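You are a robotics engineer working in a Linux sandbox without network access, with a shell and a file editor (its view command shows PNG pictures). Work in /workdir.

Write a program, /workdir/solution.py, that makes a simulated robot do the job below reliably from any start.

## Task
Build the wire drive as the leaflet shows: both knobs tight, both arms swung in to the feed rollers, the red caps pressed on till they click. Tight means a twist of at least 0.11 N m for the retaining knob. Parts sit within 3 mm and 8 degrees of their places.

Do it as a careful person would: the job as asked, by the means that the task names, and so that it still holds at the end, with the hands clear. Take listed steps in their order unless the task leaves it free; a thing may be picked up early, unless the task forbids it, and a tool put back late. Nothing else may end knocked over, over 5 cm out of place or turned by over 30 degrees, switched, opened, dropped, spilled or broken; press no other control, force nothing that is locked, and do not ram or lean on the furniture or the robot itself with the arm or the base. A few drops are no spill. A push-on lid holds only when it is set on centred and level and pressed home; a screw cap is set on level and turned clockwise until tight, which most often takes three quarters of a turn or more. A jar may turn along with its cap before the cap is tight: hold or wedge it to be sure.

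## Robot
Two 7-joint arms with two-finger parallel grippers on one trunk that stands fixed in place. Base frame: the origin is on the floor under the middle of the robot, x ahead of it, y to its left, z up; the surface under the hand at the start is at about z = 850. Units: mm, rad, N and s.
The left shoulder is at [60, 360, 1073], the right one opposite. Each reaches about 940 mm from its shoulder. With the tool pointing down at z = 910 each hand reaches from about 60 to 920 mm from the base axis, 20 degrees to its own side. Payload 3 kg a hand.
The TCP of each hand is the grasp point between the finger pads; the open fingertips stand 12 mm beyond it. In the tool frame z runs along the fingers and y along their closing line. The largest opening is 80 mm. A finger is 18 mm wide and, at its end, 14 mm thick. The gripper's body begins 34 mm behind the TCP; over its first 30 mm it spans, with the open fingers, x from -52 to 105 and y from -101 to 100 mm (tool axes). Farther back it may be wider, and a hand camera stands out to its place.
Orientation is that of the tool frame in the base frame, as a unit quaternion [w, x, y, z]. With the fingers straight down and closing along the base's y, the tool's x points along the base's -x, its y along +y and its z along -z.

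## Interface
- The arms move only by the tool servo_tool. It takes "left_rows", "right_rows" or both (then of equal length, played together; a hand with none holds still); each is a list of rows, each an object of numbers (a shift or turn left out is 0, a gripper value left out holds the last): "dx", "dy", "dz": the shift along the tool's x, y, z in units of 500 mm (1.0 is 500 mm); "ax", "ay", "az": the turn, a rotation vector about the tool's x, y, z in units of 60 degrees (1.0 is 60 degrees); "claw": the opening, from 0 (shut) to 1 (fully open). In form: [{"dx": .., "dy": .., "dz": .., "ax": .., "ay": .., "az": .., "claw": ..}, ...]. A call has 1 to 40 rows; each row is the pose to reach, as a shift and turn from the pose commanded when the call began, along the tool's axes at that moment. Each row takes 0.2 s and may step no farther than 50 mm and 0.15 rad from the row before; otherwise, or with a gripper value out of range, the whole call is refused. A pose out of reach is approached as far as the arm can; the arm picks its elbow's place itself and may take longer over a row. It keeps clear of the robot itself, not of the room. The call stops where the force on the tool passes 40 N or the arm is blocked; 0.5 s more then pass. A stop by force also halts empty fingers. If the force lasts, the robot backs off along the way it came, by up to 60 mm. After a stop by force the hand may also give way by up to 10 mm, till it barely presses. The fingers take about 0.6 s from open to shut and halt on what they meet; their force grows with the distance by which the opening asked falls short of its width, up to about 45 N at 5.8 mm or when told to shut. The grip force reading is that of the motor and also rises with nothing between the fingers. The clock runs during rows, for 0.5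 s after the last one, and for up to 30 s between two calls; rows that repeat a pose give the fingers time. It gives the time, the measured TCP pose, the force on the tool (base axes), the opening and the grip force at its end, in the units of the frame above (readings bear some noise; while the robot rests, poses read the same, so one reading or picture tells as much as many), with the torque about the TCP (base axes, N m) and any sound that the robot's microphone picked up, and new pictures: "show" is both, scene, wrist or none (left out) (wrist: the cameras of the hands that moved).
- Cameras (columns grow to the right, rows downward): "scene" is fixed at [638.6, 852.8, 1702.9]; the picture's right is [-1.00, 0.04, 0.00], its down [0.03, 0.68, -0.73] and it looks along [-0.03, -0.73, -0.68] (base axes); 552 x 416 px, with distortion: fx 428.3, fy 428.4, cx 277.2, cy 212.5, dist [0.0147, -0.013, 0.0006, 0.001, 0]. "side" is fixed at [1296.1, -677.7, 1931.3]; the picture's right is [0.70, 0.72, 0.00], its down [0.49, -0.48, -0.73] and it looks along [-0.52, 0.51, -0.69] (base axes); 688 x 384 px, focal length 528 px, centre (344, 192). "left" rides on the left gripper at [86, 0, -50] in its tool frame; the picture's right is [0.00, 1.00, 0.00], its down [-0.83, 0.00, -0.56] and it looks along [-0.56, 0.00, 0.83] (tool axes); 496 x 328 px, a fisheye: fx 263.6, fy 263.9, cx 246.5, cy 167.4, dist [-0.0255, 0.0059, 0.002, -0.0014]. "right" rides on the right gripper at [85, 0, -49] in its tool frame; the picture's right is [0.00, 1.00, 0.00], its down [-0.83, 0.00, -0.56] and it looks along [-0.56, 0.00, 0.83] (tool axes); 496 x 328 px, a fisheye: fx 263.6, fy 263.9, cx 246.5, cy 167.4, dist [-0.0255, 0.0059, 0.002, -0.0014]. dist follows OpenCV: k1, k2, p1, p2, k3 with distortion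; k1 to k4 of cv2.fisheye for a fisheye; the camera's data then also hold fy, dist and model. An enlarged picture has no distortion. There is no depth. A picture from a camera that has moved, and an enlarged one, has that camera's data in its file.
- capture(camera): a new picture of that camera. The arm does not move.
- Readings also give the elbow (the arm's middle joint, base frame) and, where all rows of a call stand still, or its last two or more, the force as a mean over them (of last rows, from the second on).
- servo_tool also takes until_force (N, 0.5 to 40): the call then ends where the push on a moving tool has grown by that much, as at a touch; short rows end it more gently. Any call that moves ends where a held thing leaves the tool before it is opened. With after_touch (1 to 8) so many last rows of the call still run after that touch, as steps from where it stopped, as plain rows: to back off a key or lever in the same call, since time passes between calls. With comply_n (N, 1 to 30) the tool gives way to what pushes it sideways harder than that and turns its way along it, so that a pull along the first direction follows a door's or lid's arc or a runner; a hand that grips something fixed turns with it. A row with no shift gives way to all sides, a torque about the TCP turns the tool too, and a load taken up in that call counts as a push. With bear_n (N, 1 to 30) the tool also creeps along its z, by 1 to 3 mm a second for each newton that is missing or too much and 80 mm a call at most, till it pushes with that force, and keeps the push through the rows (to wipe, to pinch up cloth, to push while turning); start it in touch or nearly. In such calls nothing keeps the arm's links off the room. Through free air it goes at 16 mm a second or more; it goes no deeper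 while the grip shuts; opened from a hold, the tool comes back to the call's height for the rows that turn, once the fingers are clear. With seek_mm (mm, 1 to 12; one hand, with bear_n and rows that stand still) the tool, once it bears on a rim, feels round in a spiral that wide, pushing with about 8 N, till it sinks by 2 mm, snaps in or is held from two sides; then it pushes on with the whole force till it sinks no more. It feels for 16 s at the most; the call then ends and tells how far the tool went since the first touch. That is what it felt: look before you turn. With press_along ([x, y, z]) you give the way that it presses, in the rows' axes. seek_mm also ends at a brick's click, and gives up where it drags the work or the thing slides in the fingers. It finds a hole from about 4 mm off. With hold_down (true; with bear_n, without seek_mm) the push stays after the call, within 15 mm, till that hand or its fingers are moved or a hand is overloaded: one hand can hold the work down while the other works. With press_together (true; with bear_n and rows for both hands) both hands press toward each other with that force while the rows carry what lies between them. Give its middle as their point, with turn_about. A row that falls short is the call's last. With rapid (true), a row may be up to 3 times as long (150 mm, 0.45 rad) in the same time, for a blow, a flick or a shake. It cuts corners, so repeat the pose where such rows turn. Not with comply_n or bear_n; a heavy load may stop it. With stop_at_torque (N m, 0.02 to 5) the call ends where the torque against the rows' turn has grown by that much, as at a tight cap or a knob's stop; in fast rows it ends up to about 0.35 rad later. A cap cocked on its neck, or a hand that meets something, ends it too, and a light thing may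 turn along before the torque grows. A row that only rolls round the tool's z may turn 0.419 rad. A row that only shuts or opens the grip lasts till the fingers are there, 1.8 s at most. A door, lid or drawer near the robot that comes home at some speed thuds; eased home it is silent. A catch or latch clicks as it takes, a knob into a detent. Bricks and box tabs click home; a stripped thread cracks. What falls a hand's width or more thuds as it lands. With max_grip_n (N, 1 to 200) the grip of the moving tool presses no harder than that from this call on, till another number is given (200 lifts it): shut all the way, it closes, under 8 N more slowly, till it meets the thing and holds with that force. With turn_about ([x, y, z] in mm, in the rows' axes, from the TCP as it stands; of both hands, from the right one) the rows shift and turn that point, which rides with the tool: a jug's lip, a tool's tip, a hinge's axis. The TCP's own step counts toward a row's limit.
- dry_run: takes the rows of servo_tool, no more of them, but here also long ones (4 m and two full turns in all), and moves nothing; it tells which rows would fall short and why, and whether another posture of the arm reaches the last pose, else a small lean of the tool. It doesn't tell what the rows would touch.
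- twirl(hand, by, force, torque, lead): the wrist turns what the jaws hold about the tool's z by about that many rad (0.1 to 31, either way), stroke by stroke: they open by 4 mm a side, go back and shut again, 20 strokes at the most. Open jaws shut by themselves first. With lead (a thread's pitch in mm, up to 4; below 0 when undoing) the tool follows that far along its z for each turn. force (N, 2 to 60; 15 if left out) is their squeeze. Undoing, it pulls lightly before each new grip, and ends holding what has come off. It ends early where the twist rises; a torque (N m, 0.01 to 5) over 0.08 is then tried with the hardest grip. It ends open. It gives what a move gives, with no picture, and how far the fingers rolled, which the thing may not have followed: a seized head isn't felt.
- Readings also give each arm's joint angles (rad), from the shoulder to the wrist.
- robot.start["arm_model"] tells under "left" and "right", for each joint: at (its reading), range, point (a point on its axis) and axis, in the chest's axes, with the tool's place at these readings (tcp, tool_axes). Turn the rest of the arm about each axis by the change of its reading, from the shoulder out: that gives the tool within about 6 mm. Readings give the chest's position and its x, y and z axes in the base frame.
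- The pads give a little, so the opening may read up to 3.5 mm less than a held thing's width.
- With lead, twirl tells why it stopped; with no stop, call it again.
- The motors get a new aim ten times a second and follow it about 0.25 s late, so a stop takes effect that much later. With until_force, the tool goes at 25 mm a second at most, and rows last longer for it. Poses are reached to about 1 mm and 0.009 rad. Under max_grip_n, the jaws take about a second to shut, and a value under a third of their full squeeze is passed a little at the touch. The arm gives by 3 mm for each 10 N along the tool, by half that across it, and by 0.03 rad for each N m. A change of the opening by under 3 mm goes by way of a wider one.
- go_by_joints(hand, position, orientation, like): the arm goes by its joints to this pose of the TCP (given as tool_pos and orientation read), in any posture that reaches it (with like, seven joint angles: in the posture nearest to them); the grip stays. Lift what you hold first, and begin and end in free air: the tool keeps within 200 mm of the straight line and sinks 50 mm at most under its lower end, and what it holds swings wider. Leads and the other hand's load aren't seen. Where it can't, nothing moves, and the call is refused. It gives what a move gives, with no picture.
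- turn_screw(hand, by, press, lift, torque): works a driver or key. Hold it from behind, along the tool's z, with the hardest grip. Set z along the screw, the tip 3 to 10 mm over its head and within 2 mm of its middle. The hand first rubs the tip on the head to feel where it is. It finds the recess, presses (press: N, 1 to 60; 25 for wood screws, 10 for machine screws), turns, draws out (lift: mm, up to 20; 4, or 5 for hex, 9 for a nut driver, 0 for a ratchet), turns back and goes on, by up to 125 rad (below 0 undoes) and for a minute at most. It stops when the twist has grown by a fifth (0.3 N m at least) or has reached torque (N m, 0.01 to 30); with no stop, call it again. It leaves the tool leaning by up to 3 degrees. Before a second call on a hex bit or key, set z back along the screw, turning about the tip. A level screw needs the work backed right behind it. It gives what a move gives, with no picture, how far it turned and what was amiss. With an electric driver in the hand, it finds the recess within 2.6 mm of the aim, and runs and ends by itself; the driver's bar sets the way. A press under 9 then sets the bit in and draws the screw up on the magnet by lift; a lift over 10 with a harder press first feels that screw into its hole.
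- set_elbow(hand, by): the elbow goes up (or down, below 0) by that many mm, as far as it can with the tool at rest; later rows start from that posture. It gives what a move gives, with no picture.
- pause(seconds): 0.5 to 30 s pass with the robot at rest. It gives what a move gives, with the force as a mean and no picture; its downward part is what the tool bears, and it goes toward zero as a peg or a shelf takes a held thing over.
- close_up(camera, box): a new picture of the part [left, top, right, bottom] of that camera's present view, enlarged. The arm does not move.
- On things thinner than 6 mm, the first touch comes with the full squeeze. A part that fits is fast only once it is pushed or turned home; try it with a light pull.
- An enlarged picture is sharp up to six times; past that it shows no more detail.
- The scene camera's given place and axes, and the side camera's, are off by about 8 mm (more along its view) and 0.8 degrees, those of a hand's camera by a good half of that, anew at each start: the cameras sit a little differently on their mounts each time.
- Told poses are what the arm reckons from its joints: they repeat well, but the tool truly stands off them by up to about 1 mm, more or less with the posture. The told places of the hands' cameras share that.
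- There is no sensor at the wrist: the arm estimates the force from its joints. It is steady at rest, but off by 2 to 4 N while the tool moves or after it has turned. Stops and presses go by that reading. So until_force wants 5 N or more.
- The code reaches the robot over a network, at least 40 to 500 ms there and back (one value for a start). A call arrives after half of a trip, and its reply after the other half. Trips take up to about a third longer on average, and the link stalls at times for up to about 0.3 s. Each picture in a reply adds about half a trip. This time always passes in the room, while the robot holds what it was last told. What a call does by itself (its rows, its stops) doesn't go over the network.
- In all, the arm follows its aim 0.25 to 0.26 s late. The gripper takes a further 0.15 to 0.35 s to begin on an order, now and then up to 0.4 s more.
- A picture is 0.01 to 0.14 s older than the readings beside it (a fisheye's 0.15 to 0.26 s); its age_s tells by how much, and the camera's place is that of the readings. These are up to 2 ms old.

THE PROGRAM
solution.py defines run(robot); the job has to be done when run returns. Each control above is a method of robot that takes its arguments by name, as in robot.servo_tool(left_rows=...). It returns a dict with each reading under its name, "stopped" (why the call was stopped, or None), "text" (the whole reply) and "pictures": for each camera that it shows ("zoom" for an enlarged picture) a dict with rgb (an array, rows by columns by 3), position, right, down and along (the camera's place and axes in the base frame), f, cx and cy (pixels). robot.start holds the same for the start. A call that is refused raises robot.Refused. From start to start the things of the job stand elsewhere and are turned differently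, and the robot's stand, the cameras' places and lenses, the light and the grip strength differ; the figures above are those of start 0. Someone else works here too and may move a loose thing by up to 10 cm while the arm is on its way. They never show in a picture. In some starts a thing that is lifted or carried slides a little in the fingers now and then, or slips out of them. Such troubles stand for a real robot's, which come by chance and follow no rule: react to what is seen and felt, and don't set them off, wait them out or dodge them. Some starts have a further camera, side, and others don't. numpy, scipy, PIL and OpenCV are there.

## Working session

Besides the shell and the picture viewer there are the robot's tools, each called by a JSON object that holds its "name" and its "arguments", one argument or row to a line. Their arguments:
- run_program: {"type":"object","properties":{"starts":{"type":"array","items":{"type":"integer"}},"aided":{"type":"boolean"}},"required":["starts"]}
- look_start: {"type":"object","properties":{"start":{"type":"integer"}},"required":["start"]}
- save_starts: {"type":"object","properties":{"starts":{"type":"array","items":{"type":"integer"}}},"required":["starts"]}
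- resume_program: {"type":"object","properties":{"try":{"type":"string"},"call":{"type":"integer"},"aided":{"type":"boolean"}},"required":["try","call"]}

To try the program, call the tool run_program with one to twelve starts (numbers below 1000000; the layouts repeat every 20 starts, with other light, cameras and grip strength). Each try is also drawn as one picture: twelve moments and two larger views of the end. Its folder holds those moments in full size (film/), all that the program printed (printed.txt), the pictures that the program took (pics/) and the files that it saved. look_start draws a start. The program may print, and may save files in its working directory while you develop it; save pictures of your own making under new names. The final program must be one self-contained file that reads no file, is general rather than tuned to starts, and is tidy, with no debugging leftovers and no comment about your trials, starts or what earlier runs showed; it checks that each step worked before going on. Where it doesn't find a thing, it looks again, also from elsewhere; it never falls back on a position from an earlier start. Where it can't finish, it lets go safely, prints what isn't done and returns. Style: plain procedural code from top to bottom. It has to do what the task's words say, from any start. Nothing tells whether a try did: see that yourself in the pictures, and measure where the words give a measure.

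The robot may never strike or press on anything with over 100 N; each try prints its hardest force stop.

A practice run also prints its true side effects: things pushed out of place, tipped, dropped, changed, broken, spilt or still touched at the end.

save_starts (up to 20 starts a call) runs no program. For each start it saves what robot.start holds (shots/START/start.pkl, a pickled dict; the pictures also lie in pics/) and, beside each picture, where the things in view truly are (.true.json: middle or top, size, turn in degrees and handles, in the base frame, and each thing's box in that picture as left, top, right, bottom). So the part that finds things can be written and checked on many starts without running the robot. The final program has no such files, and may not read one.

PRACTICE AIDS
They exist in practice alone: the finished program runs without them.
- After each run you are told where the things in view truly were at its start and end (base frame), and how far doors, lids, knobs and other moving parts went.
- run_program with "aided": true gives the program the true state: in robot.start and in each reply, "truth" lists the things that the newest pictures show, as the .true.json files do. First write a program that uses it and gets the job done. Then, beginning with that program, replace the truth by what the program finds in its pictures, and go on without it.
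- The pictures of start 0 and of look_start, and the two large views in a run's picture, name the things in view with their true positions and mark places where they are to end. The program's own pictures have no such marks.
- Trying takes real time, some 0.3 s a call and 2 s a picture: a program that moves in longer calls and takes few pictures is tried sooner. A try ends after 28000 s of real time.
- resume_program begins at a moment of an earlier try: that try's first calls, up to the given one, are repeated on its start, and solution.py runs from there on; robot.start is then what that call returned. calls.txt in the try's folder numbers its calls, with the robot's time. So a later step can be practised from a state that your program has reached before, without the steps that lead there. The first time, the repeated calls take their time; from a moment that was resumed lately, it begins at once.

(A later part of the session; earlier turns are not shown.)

View /workdir/m.png

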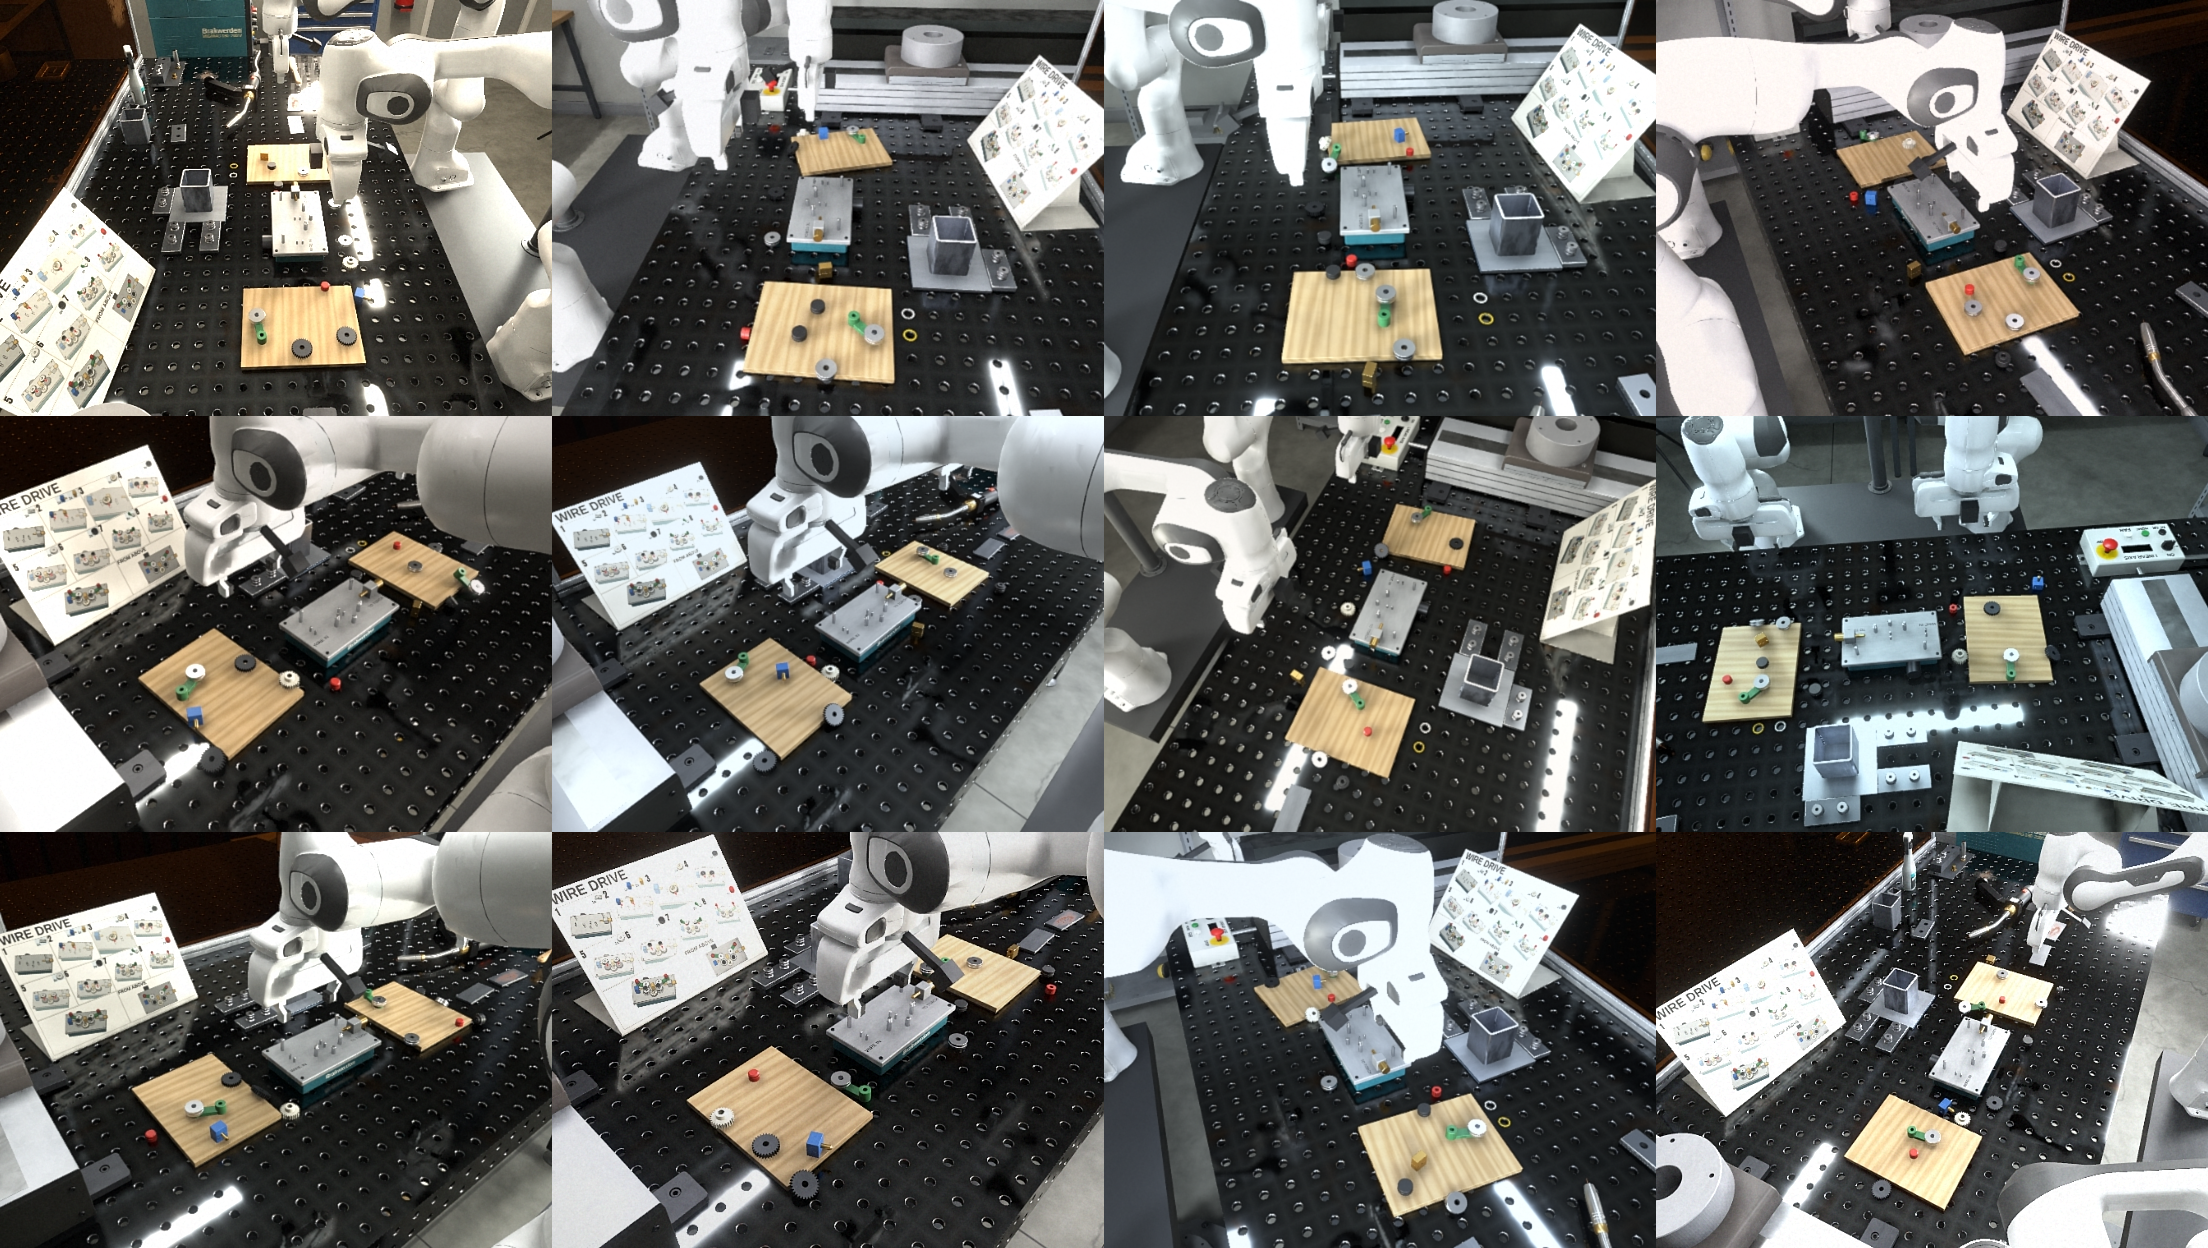

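```bash
cd /workdir; mkdir -p dev; cat > dev/truth_all.py <<'E'
import json,glob
def things(s):
    th={}
    for f in glob.glob(f'/workdir/shots/{s}/pics/*.true.json'):
        for t in json.load(open(f))['things']:
            if 'centre' in t and 'size' in t: th[(t['name'],tuple(t['centre']))]=t
            elif __name__=='__main__' and s<12: print('odd',s,t)
    return [th[k] for k in sorted(th)]
if __name__=='__main__':
  for s in range(20):
    T=things(s)
    print(s,len(T),' | '.join(f"{t['name'][:13]} {t['centre']} y{t['yaw']:.0f} t{t['tilt']}".replace('.0','') for t in T if t.get('tilt') or 'housing' in t['name']))
  import numpy as np
  P=np.array([t['centre'] for s in range(20) for t in things(s) if max(t['size'])<90 and 'fixture' not in t['name']])
  print(P.min(0),P.max(0))
E
python3 dev/truth_all.py
cat > solution.py <<'E'
import numpy as np
from scipy.spatial.transform import Rotation as Ro
def run(robot):
    s=robot.start
    for cam in ['scene','side']:
        if cam in s['pictures']: print(cam, s['pictures'][cam]['rgb'].shape)
    # aim left camera at the leaflet
    R=Ro.from_quat([0,1,0,0]).as_matrix()
    R=Ro.from_rotvec([0,-0.45,0]).as_matrix()@R
    q=Ro.from_matrix(R).as_quat()
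    r=robot.go_by_joints(hand='left',position=[760,330,1130],orientation=[q[3],q[0],q[1],q[2]])
    print(r['text'])
    r=robot.capture(camera='left')
    print(r['text'])
    r=robot.close_up(camera='left',box=[100,50,400,250])
    print(r['text'])
    print({k:v for k,v in r['pictures']['zoom'].items() if k!='rgb'}, r['pictures']['zoom']['rgb'].shape)
    r=robot.close_up(camera='scene',box=[0,180,160,416])
    print({k:v for k,v in r['pictures']['zoom'].items() if k!='rgb'}, r['pictures']['zoom']['rgb'].shape)
    r=robot.close_up(camera='scene',box=[255,175,340,270])
    print({k:v for k,v in r['pictures']['zoom'].items() if k!='rgb'}, r['pictures']['zoom']['rgb'].shape)
E
```

```text
0 16 wire drive ho [575, 10, 890] y-90 t0
1 16 drive pinion [472, 319, 869] y-1 t37 | gear wheel [451, 228, 868] y19 t44 | pivot cap [444, -423, 860] y-89 t88 | wire drive ho [575, -90, 890] y-90 t0
2 16 drive pinion [495, 256, 870] y102 t51 | pressure arm [520, 162, 877] y-116 t31 | wire drive ho [625, -40, 890] y-90 t0
3 16 pivot cap [467, 189, 858] y-131 t180 | pressure arm [609, 449, 871] y-74 t15 | retaining kno [545, -432, 859] y-3 t180 | wire drive ho [625, 10, 890] y-90 t0
4 16 gear wheel [489, 482, 863] y-173 t23 | pressure arm [444, -276, 875] y-178 t25 | retaining kno [438, -192, 862] y29 t43
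5 16 gear wheel [539, 279, 867] y-78 t42 | retaining kno [504, -364, 859] y153 t180 | retaining kno [736, -443, 859] y104 t180 | wire drive ho [675, 10, 890] y-90 t0
6 16 feed roller [643, -409, 865] y105 t31 | gear wheel [562, 226, 869] y83 t49 | middle wire g [503, -240, 863] y-103 t90 | retaining kno [712, -439, 859] y28 t180 | wire drive ho [675, 10, 890] y-90 t0
7 16 feed roller [512, -330, 867] y126 t45 | gear wheel [679, 415, 865] y-57 t32 | inlet wire gu [447, 432, 869] y-135 t90 | pivot cap [511, 186, 858] y112 t180 | wire drive ho [625, 10, 890] y-90 t0
8 16 feed roller [643, -352, 867] y7 t46 | gear wheel [650, 250, 868] y-38 t43 | retaining kno [535, -362, 864] y160 t90 | wire drive ho [675, 60, 890] y-90 t0
9 16 gear wheel [530, 344, 864] y94 t27 | middle wire g [638, -484, 863] y-178 t90 | pivot cap [498, -400, 858] y63 t180 | wire drive ho [675, -40, 890] y-90 t0
10 16 drive pinion [597, 147, 870] y-161 t41 | feed roller [655, -468, 864] y111 t28 | gear wheel [633, 387, 863] y24 t25 | pivot cap [760, -223, 858] y-174 t180 | wire drive ho [675, -40, 890] y-90 t0
odd 11 {'name': 'emergency stop knob', 'centre': [440.0, 533.0, 932.0], 'handles': [[440.0, 533.0, 935.0]], 'moves': 'slides', 'axis': [0.0, 0.0, -1.0], 'now': 0.0, 'shut_open': [0.0, 7.0], 'box': [526, 208, 542, 222]}
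odd 11 {'name': 'axis far button', 'centre': [385.0, 612.0, 910.0], 'handles': [[385.0, 612.0, 914.0]], 'moves': 'slides', 'axis': [0.0, 0.0, -1.0], 'now': -0.0, 'shut_open': [0.0, 4.0], 'box': [563, 220, 572, 227]}
odd 11 {'name': 'axis home button', 'centre': [385.0, 662.0, 910.0], 'handles': [[385.0, 662.0, 914.0]], 'moves': 'slides', 'axis': [0.0, 0.0, -1.0], 'now': -0.0, 'shut_open': [0.0, 4.0], 'box': [580, 230, 589, 238]}
odd 11 {'name': 'emergency stop knob', 'centre': [440.0, 533.0, 932.0], 'handles': [[440.0, 533.0, 935.0]], 'moves': 'slides', 'axis': [0.0, 0.0, -1.0], 'now': 0.0, 'shut_open': [0.0, 7.0]}
odd 11 {'name': 'axis far button', 'centre': [385.0, 612.0, 910.0], 'handles': [[385.0, 612.0, 914.0]], 'moves': 'slides', 'axis': [0.0, 0.0, -1.0], 'now': -0.0, 'shut_open': [0.0, 4.0]}
odd 11 {'name': 'axis home button', 'centre': [385.0, 662.0, 910.0], 'handles': [[385.0, 662.0, 914.0]], 'moves': 'slides', 'axis': [0.0, 0.0, -1.0], 'now': -0.0, 'shut_open': [0.0, 4.0]}
odd 11 {'name': 'emergency stop knob', 'centre': [440.0, 533.0, 932.0], 'handles': [[440.0, 533.0, 935.0]], 'moves': 'slides', 'axis': [0.0, 0.0, -1.0], 'now': 0.0, 'shut_open': [0.0, 7.0]}
odd 11 {'name': 'axis far button', 'centre': [385.0, 612.0, 910.0], 'handles': [[385.0, 612.0, 914.0]], 'moves': 'slides', 'axis': [0.0, 0.0, -1.0], 'now': -0.0, 'shut_open': [0.0, 4.0]}
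odd 11 {'name': 'axis home button', 'centre': [385.0, 662.0, 910.0], 'handles': [[385.0, 662.0, 914.0]], 'moves': 'slides', 'axis': [0.0, 0.0, -1.0], 'now': -0.0, 'shut_open': [0.0, 4.0]}
odd 11 {'name': 'emergency stop knob', 'centre': [440.0, 533.0, 932.0], 'handles': [[440.0, 533.0, 935.0]], 'moves': 'slides', 'axis': [0.0, 0.0, -1.0], 'now': 0.0, 'shut_open': [0.0, 7.0], 'box': [191, 92, 230, 129]}
odd 11 {'name': 'axis far button', 'centre': [385.0, 612.0, 910.0], 'handles': [[385.0, 612.0, 914.0]], 'moves': 'slides', 'axis': [0.0, 0.0, -1.0], 'now': -0.0, 'shut_open': [0.0, 4.0], 'box': [272, 47, 293, 67]}
odd 11 {'name': 'axis home button', 'centre': [385.0, 662.0, 910.0], 'handles': [[385.0, 662.0, 914.0]], 'moves': 'slides', 'axis': [0.0, 0.0, -1.0], 'now': -0.0, 'shut_open': [0.0, 4.0], 'box': [316, 49, 338, 70]}
11 13 inlet wire gu [655, 84, 863] y167 t90 | middle wire g [772, -531, 858] y146 t90 | pressure arm [736, -277, 870] y24 t26 | retaining kno [520, -472, 864] y95 t90
12 16 feed roller [560, -89, 868] y138 t53 | gear wheel [580, 523, 866] y104 t37 | inlet wire gu [644, 308, 868] y101 t9 | middle wire g [640, -326, 858] y22 t90 | retaining kno [704, -50, 859] y144 t180 | wire drive ho [675, 110, 890] y-90 t0
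13 16 gear wheel [669, 212, 867] y-125 t39 | pivot cap [479, 412, 860] y174 t90 | pressure arm [720, -423, 871] y125 t15 | retaining kno [657, -446, 859] y-80 t180 | wire drive ho [625, 10, 890] y-90 t0
14 16 gear wheel [595, 321, 867] y2 t41 | pressure arm [701, 344, 871] y-84 t14 | wire drive ho [675, -90, 890] y-90 t0
15 15 feed roller [596, -358, 865] y-129 t33 | gear wheel [479, 407, 864] y143 t26 | gear wheel [604, 475, 865] y-80 t33 | pressure arm [707, -127, 864] y-4 t13 | retaining kno [517, -406, 859] y43 t180
16 16 feed roller [516, -157, 864] y-168 t27 | inlet wire gu [584, 442, 863] y-1 t90 | pivot cap [400, 260, 858] y109 t180 | wire drive ho [575, 10, 890] y-90 t0
17 16 
18 16 gear wheel [639, 370, 868] y-174 t43 | gear wheel [719, 146, 863] y99 t24 | inlet wire gu [500, 250, 869] y-143 t90 | wire drive ho [675, -40, 890] y-90 t0
19 16 gear wheel [618, 470, 868] y134 t47 | pressure arm [663, 250, 871] y-158 t30 | wire drive ho [575, 60, 890] y-90 t0
odd 11 {'name': 'emergency stop knob', 'centre': [440.0, 533.0, 932.0], 'handles': [[440.0, 533.0, 935.0]], 'moves': 'slides', 'axis': [0.0, 0.0, -1.0], 'now': 0.0, 'shut_open': [0.0, 7.0], 'box': [526, 208, 542, 222]}
odd 11 {'name': 'axis far button', 'centre': [385.0, 612.0, 910.0], 'handles': [[385.0, 612.0, 914.0]], 'moves': 'slides', 'axis': [0.0, 0.0, -1.0], 'now': -0.0, 'shut_open': [0.0, 4.0], 'box': [563, 220, 572, 227]}
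odd 11 {'name': 'axis home button', 'centre': [385.0, 662.0, 910.0], 'handles': [[385.0, 662.0, 914.0]], 'moves': 'slides', 'axis': [0.0, 0.0, -1.0], 'now': -0.0, 'shut_open': [0.0, 4.0], 'box': [580, 230, 589, 238]}
odd 11 {'name': 'emergency stop knob', 'centre': [440.0, 533.0, 932.0], 'handles': [[440.0, 533.0, 935.0]], 'moves': 'slides', 'axis': [0.0, 0.0, -1.0], 'now': 0.0, 'shut_open': [0.0, 7.0]}
odd 11 {'name': 'axis far button', 'centre': [385.0, 612.0, 910.0], 'handles': [[385.0, 612.0, 914.0]], 'moves': 'slides', 'axis': [0.0, 0.0, -1.0], 'now': -0.0, 'shut_open': [0.0, 4.0]}
odd 11 {'name': 'axis home button', 'centre': [385.0, 662.0, 910.0], 'handles': [[385.0, 662.0, 914.0]], 'moves': 'slides', 'axis': [0.0, 0.0, -1.0], 'now': -0.0, 'shut_open': [0.0, 4.0]}
odd 11 {'name': 'emergency stop knob', 'centre': [440.0, 533.0, 932.0], 'handles': [[440.0, 533.0, 935.0]], 'moves': 'slides', 'axis': [0.0, 0.0, -1.0], 'now': 0.0, 'shut_open': [0.0, 7.0]}
odd 11 {'name': 'axis far button', 'centre': [385.0, 612.0, 910.0], 'handles': [[385.0, 612.0, 914.0]], 'moves': 'slides', 'axis': [0.0, 0.0, -1.0], 'now': -0.0, 'shut_open': [0.0, 4.0]}
odd 11 {'name': 'axis home button', 'centre': [385.0, 662.0, 910.0], 'handles': [[385.0, 662.0, 914.0]], 'moves': 'slides', 'axis': [0.0, 0.0, -1.0], 'now': -0.0, 'shut_open': [0.0, 4.0]}
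odd 11 {'name': 'emergency stop knob', 'centre': [440.0, 533.0, 932.0], 'handles': [[440.0, 533.0, 935.0]], 'moves': 'slides', 'axis': [0.0, 0.0, -1.0], 'now': 0.0, 'shut_open': [0.0, 7.0], 'box': [191, 92, 230, 129]}
odd 11 {'name': 'axis far button', 'centre': [385.0, 612.0, 910.0], 'handles': [[385.0, 612.0, 914.0]], 'moves': 'slides', 'axis': [0.0, 0.0, -1.0], 'now': -0.0, 'shut_open': [0.0, 4.0], 'box': [272, 47, 293, 67]}
odd 11 {'name': 'axis home button', 'centre': [385.0, 662.0, 910.0], 'handles': [[385.0, 662.0, 914.0]], 'moves': 'slides', 'axis': [0.0, 0.0, -1.0], 'now': -0.0, 'shut_open': [0.0, 4.0], 'box': [316, 49, 338, 70]}
[ 400. -531.  855.] [772. 537. 881.]
```

{"name": "run_program", "arguments": {
  "starts": [0]
}}

```text
start 0: the program ran to its end; ended at 3 s after 5 calls; force stops 0; side effects: none; picture: runs/002_start0/film.png
truly, at the start (base frame, mm): middle wire guide middle [648.0, -311.0, 881.0], turned 83.0 degrees; inlet wire guide middle [422.0, 250.0, 865.0], turned 157.0 degrees; drive pinion middle [433.0, 137.0, 860.0], turned 95.0 degrees; gear wheel middle [477.0, 354.0, 871.0], turned 130.0 degrees; feed roller middle [435.0, 61.0, 856.0], turned 95.0 degrees; pressure arm middle [667.0, 326.0, 878.0], turned -78.0 degrees; gear wheel middle [576.0, 380.0, 871.0], turned 1.0 degrees; feed roller middle [526.0, -231.0, 872.0], turned 90.0 degrees; pressure arm middle [431.0, -98.0, 862.0], turned 49.0 degrees; retaining knob middle [607.0, -180.0, 859.0], turned 76.0 degrees; pivot cap middle [509.0, 222.0, 874.0], turned 52.0 degrees; retaining knob middle [625.0, -259.0, 875.0], turned -58.0 degrees; pivot cap middle [615.0, -140.0, 858.0], turned 93.0 degrees; roller board middle [575.0, -295.0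, 858.0], turned -90.0 degrees; gear board middle [575.0, 315.0, 858.0], turned -90.0 degrees; wire drive housing middle [575.0, 10.0, 890.0], turned -90.0 degrees
truly, at the end (base frame, mm): middle wire guide middle [648.0, -311.0, 881.0], turned 83.0 degrees; inlet wire guide middle [422.0, 250.0, 865.0], turned 157.0 degrees; drive pinion middle [433.0, 137.0, 860.0], turned 95.0 degrees; gear wheel middle [477.0, 354.0, 871.0], turned 130.0 degrees; feed roller middle [435.0, 61.0, 856.0], turned 95.0 degrees; pressure arm middle [667.0, 326.0, 878.0], turned -78.0 degrees; gear wheel middle [576.0, 380.0, 871.0], turned 1.0 degrees; feed roller middle [526.0, -231.0, 872.0], turned 90.0 degrees; pressure arm middle [431.0, -98.0, 862.0], turned 49.0 degrees; retaining knob middle [607.0, -180.0, 859.0], turned 76.0 degrees; pivot cap middle [509.0, 222.0, 874.0], turned 52.0 degrees; retaining knob middle [625.0, -259.0, 875.0], turned -58.0 degrees; pivot cap middle [615.0, -140.0, 858.0], turned 93.0 degrees; gear board middle [575.0, 315.0, 858.0], turned -90.0 degrees; roller board middle [575.0, -295.0, 858.0], turned -90.0 degrees; wire drive leaflet middle [1054.0, 334.0, 983.0], turned -98.0 degrees
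scene (416, 552, 3)
side (384, 688, 3)
time_s: 1.7
left_tool_pos: [760.0, 330.2, 1130.5]
left_orientation: [0.221, -0.001, 0.975, 0.001]
left_contact_force: [0.2, -1.6, 2.2]
left_moment: [0.34, 0.19, 0.08]
left_finger_gap: 80.0
left_gripper_force: 0.0
left_joint angles: [0.037, 0.218, 0.009, 1.78, -0.037, 0.698, 0.07]
left_elbow: [209.0, 353.8, 1364.0]
right_tool_pos: [597.8, -276.4, 1188.6]
right_orientation: [0.001, 0.0, 1.0, 0.0]
right_contact_force: [1.1, -0.5, -1.0]
right_moment: [-0.03, 0.18, -0.09]
right_finger_gap: 80.0
right_gripper_force: 0.1
right_joint angles: [0.096, -0.059, 0.056, 1.836, 0.003, 1.363, 0.152]
right_elbow: [123.0, -349.0, 1393.0]
chest position: [0.0, 0.0, 1073.2]
chest axes: [[1.0, 0.0, 0.0001], [0.0, 1.0, 0.0], [-0.0001, 0.0, 1.0]]
taken
1.33 times; it has an f, cx and cy of its own
{'position': array([ 661.1,  330.6, 1138.1]), 'right': array([-1.e-03,  1.e+00, -7.e-04]), 'down': array([0.4979, 0.0012, 0.8673]), 'along': array([ 8.673e-01,  5.000e-04, -4.979e-01]), 'f': 351.0, 'cx': 240.2, 'cy': 279.9, 'age_s': 0.186} (496, 496, 3)
{'position': array([ 638.6,  852.8, 1702.9]), 'right': array([-0.9992,  0.0394,  0.    ]), 'down': array([ 0.0269,  0.6817, -0.7311]), 'along': array([-0.0288, -0.7306, -0.6822]), 'f': 759.5, 'cx': 500.0, 'cy': 57.6, 'age_s': 0.03} (417, 552, 3)
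{'position': array([ 638.6,  852.8, 1702.9]), 'right': array([-0.9992,  0.0394,  0.    ]), 'down': array([ 0.0269,  0.6817, -0.7311]), 'along': array([-0.0288, -0.7306, -0.6822]), 'f': 1882.3, 'cx': 186.8, 'cy': 164.5, 'age_s': 0.023} (417, 552, 3)
```

```bash
cd /workdir; ls -R runs/002_start0; cat runs/002_start0/calls.txt
```

```text
runs/002_start0:
calls.txt
film
film.png
pics
printed.txt
solution.py

runs/002_start0/film:
00_0s.png
01_0s.png
02_0s.png
03_0s.png
04_0s.png
05_0s.png
06_3s.png
07_3s.png
08_3s.png
09_3s.png
10_3s.png
11_3s.png

runs/002_start0/pics:
000_left.json
000_left.png
000_right.json
000_right.png
000_scene.json
000_scene.png
000_side.json
000_side.png
002_left.json
002_left.png
003_zoom.json
003_zoom.png
004_zoom.json
004_zoom.png
005_zoom.json
005_zoom.png
1 1.7 s go_by_joints
2 1.9 s capture
3 2.1 s close_up
4 2.4 s close_up
5 2.6 s close_up
```

View /workdir/runs/002_start0/film.png

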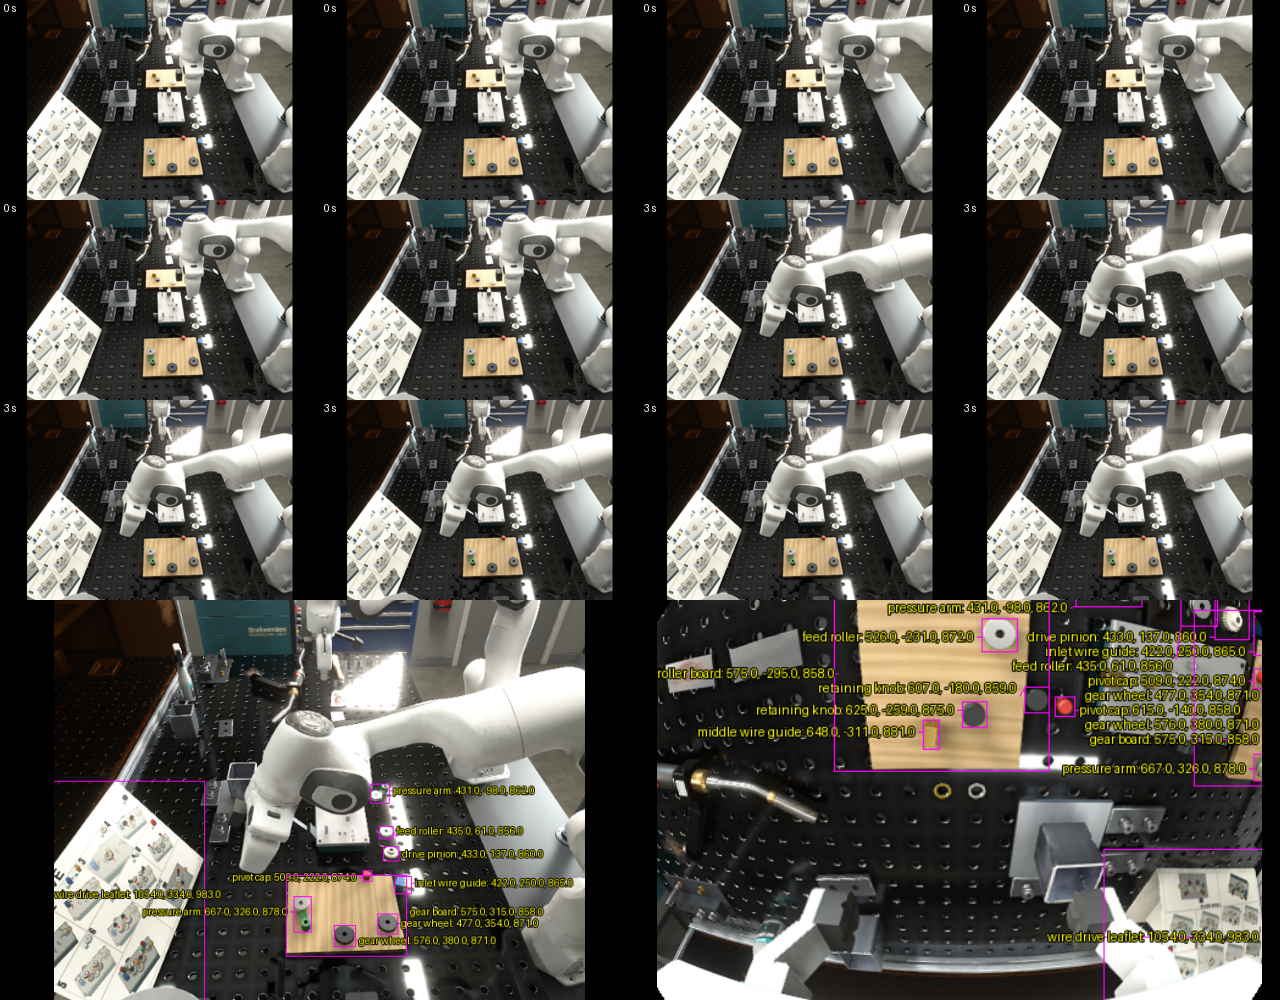

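View /workdir/runs/002_start0/pics/002_left.png

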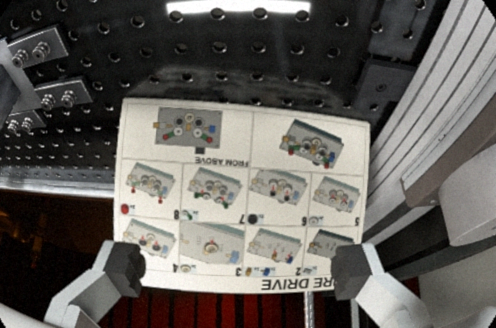

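View /workdir/runs/002_start0/pics/003_zoom.png

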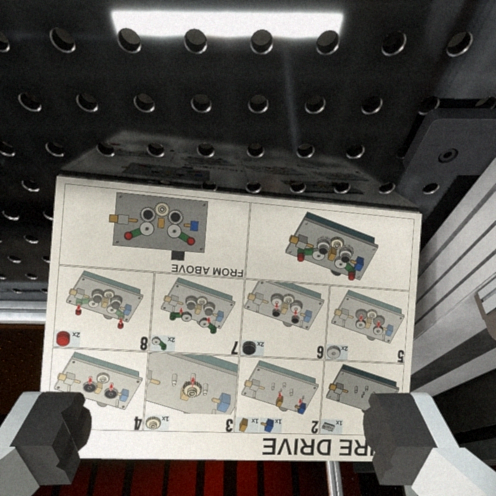

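View /workdir/runs/002_start0/pics/004_zoom.png

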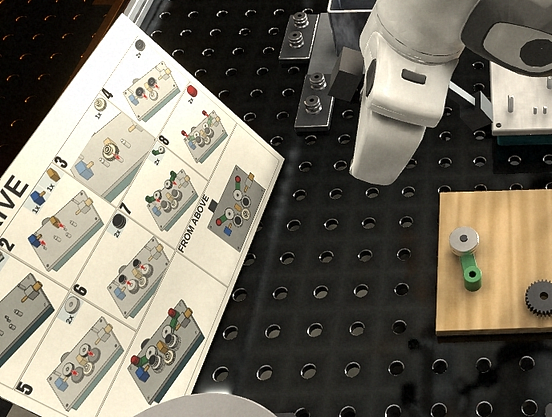

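```bash
cd /workdir; cat > solution.py <<'E'
import numpy as np
from scipy.spatial.transform import Rotation as Ro
def Q(R):
    q=Ro.from_matrix(R).as_quat(); return [q[3],q[0],q[1],q[2]]
D=Ro.from_quat([0,1,0,0]).as_matrix()
def run(robot):
    R=Ro.from_rotvec([0,-0.6,0]).as_matrix()@D
    r=robot.go_by_joints(hand='left',position=[790,330,1140],orientation=Q(R))
    r=robot.capture(camera='left')
    for y in (60,125,190):
        for x in (110,175,240,305):
            r=robot.close_up(camera='left',box=[x-10,y-10,x+75,y+75])
    r=robot.go_by_joints(hand='left',position=[620,10,1050],orientation=Q(D))
    r=robot.capture(camera='left')
    r=robot.close_up(camera='left',box=[80,0,420,200])
    R=Ro.from_rotvec([0,0.6,0]).as_matrix()@D
    r=robot.go_by_joints(hand='left',position=[600,10,1080],orientation=Q(R))
    r=robot.capture(camera='left')
E
```

```text
(no output)
```

{"name": "run_program", "arguments": {
  "starts": [0]
}}

```text
start 0: the program ran to its end; ended at 11 s after 19 calls; force stops 0; side effects: none; picture: runs/003_start0/film.png
truly, at the start (base frame, mm): middle wire guide middle [648.0, -311.0, 881.0], turned 83.0 degrees; inlet wire guide middle [422.0, 250.0, 865.0], turned 157.0 degrees; drive pinion middle [433.0, 137.0, 860.0], turned 95.0 degrees; gear wheel middle [477.0, 354.0, 871.0], turned 130.0 degrees; feed roller middle [435.0, 61.0, 856.0], turned 95.0 degrees; pressure arm middle [667.0, 326.0, 878.0], turned -78.0 degrees; gear wheel middle [576.0, 380.0, 871.0], turned 1.0 degrees; feed roller middle [526.0, -231.0, 872.0], turned 90.0 degrees; pressure arm middle [431.0, -98.0, 862.0], turned 49.0 degrees; retaining knob middle [607.0, -180.0, 859.0], turned 76.0 degrees; pivot cap middle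 [509.0, 222.0, 874.0], turned 52.0 degrees; retaining knob middle [625.0, -259.0, 875.0], turned -58.0 degrees; pivot cap middle [615.0, -140.0, 858.0], turned 93.0 degrees; roller board middle [575.0, -295.0, 858.0], turned -90.0 degrees; gear board middle [575.0, 315.0, 858.0], turned -90.0 degrees; wire drive housing middle [575.0, 10.0, 890.0], turned -90.0 degrees
truly, at the end (base frame, mm): middle wire guide middle [648.0, -311.0, 881.0], turned 83.0 degrees; inlet wire guide middle [422.0, 250.0, 865.0], turned 157.0 degrees; drive pinion middle [433.0, 137.0, 860.0], turned 95.0 degrees; gear wheel middle [477.0, 354.0, 871.0], turned 130.0 degrees; feed roller middle [435.0, 61.0, 856.0], turned 95.0 degrees; pressure arm middle [667.0, 326.0, 878.0], turned -78.0 degrees; gear wheel middle [576.0, 380.0, 871.0], turned 1.0 degrees; feed roller middle [526.0, -231.0, 872.0], turned 90.0 degrees; pressure arm middle [431.0, -98.0, 862.0], turned 49.0 degrees; retaining knob middle [607.0, -180.0, 859.0], turned 76.0 degrees; pivot cap middle [509.0, 222.0, 874.0], turned 52.0 degrees; retaining knob middle [625.0, -259.0, 875.0], turned -58.0 degrees; pivot cap middle [615.0, -140.0, 858.0], turned 93.0 degrees; wire drive housing middle [575.0, 10.0, 890.0], turned -90.0 degrees; knurled fixture pin middle [800.0, 0.0, 859.0], turned -19.0 degrees; knurled fixture pin middle [800.0, 50.0, 859.0], turned -90.0 degrees
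```

```bash
cd /workdir; ls runs/003_start0/pics; cat > dev/mont.py <<'E'
import sys
from PIL import Image, ImageDraw
def mont(files,out,cols,rot=0,scale=1.0,label=True):
    ims=[Image.open(f).convert('RGB') for f in files]
    if rot: ims=[i.rotate(rot,expand=True) for i in ims]
    if scale!=1: ims=[i.resize((int(i.width*scale),int(i.height*scale)),Image.LANCZOS) for i in ims]
    w=max(i.width for i in ims);h=max(i.height for i in ims)
    rows=(len(ims)+cols-1)//cols
    W=Image.new('RGB',(w*cols,h*rows))
    for k,i in enumerate(ims):
        W.paste(i,(w*(k%cols),h*(k//cols)))
        if label: ImageDraw.Draw(W).text((w*(k%cols)+3,h*(k//cols)+3),'/'.join(files[k].split('/')[-3:]).replace('/pics',''),fill=(255,255,0))
    W.save(out)
if __name__=='__main__':
    mont(sys.argv[5:],sys.argv[1],int(sys.argv[2]),float(sys.argv[3]),float(sys.argv[4]))
E
python3 dev/mont.py m.png 4 180 1 $(ls runs/003_start0/pics/0{03,04,05,06,07,08,09,10,11,12,13,14}_zoom.png | sort -r)
```

```text
000_left.json
000_left.png
000_right.json
000_right.png
000_scene.json
000_scene.png
000_side.json
000_side.png
002_left.json
002_left.png
003_zoom.json
003_zoom.png
004_zoom.json
004_zoom.png
005_zoom.json
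005_zoom.png
006_zoom.json
006_zoom.png
007_zoom.json
007_zoom.png
008_zoom.json
008_zoom.png
009_zoom.json
009_zoom.png
010_zoom.json
010_zoom.png
011_zoom.json
011_zoom.png
012_zoom.json
012_zoom.png
013_zoom.json
013_zoom.png
014_zoom.json
014_zoom.png
017_left.json
017_left.png
018_zoom.json
018_zoom.png
021_left.json
021_left.png
```

View /workdir/m.png

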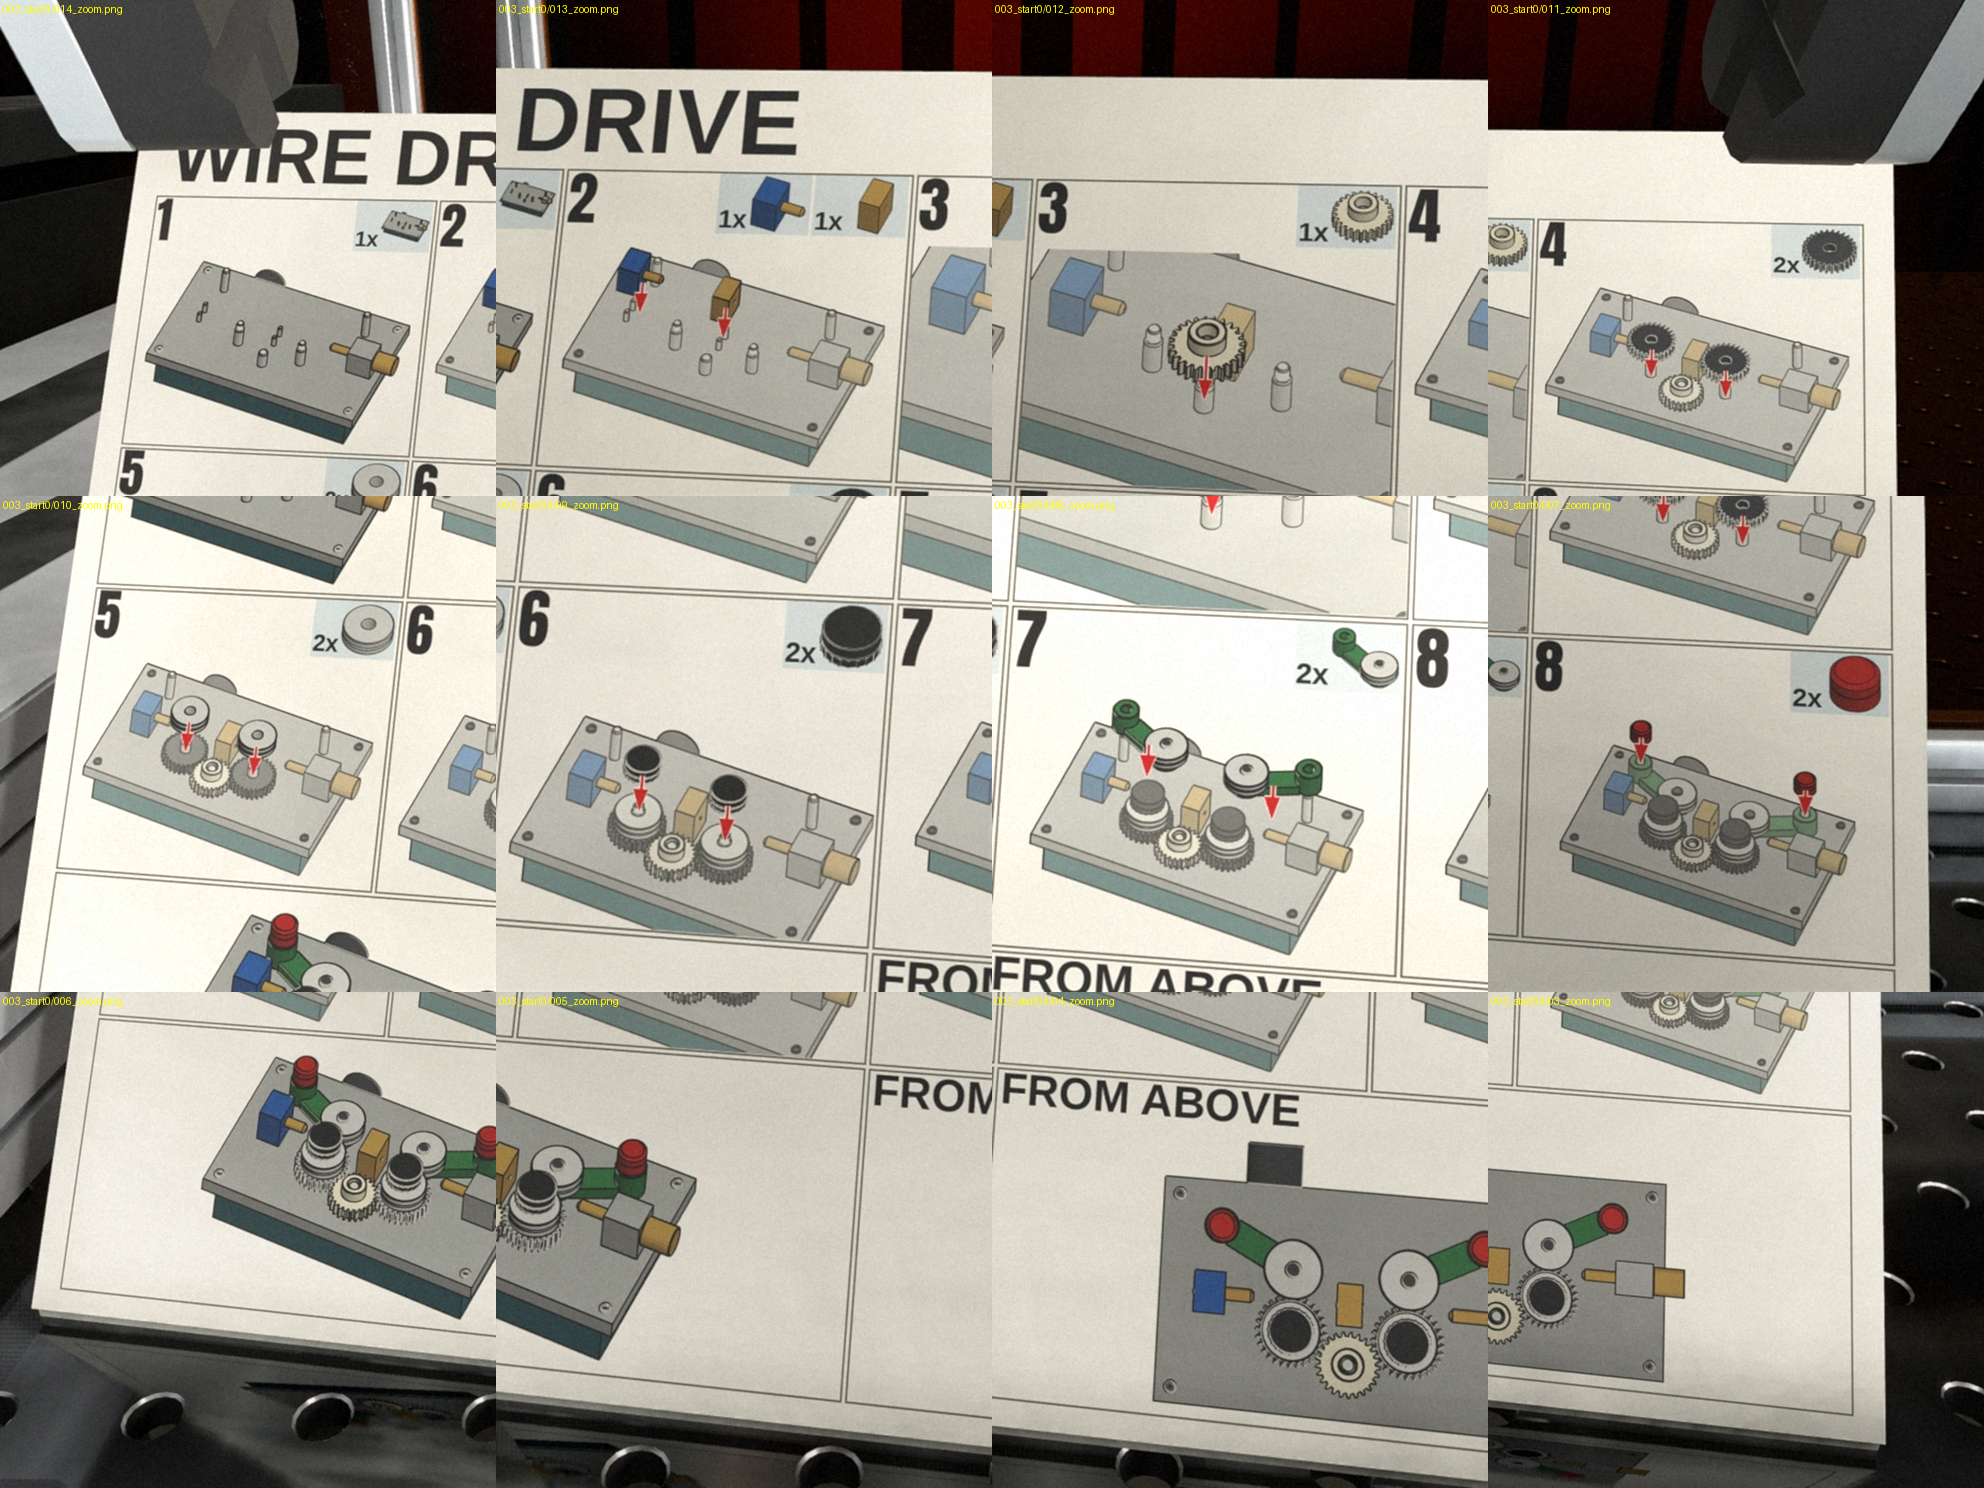

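```bash
cd /workdir; python3 dev/mont.py m.png 3 0 1.3 runs/003_start0/pics/0{17_left,18_zoom,21_left}.png; cat runs/003_start0/pics/018_zoom.json
```

```text
{"position": [534.9, 11.3, 1100.0], "right": [-0.0021, 1.0, -0.0043], "down": [0.8256, 0.0041, 0.5643], "along": [0.5643, -0.0023, -0.8256], "f": 264.7, "cx": 240.3, "cy": 351.3, "age_s": 0.193}
```

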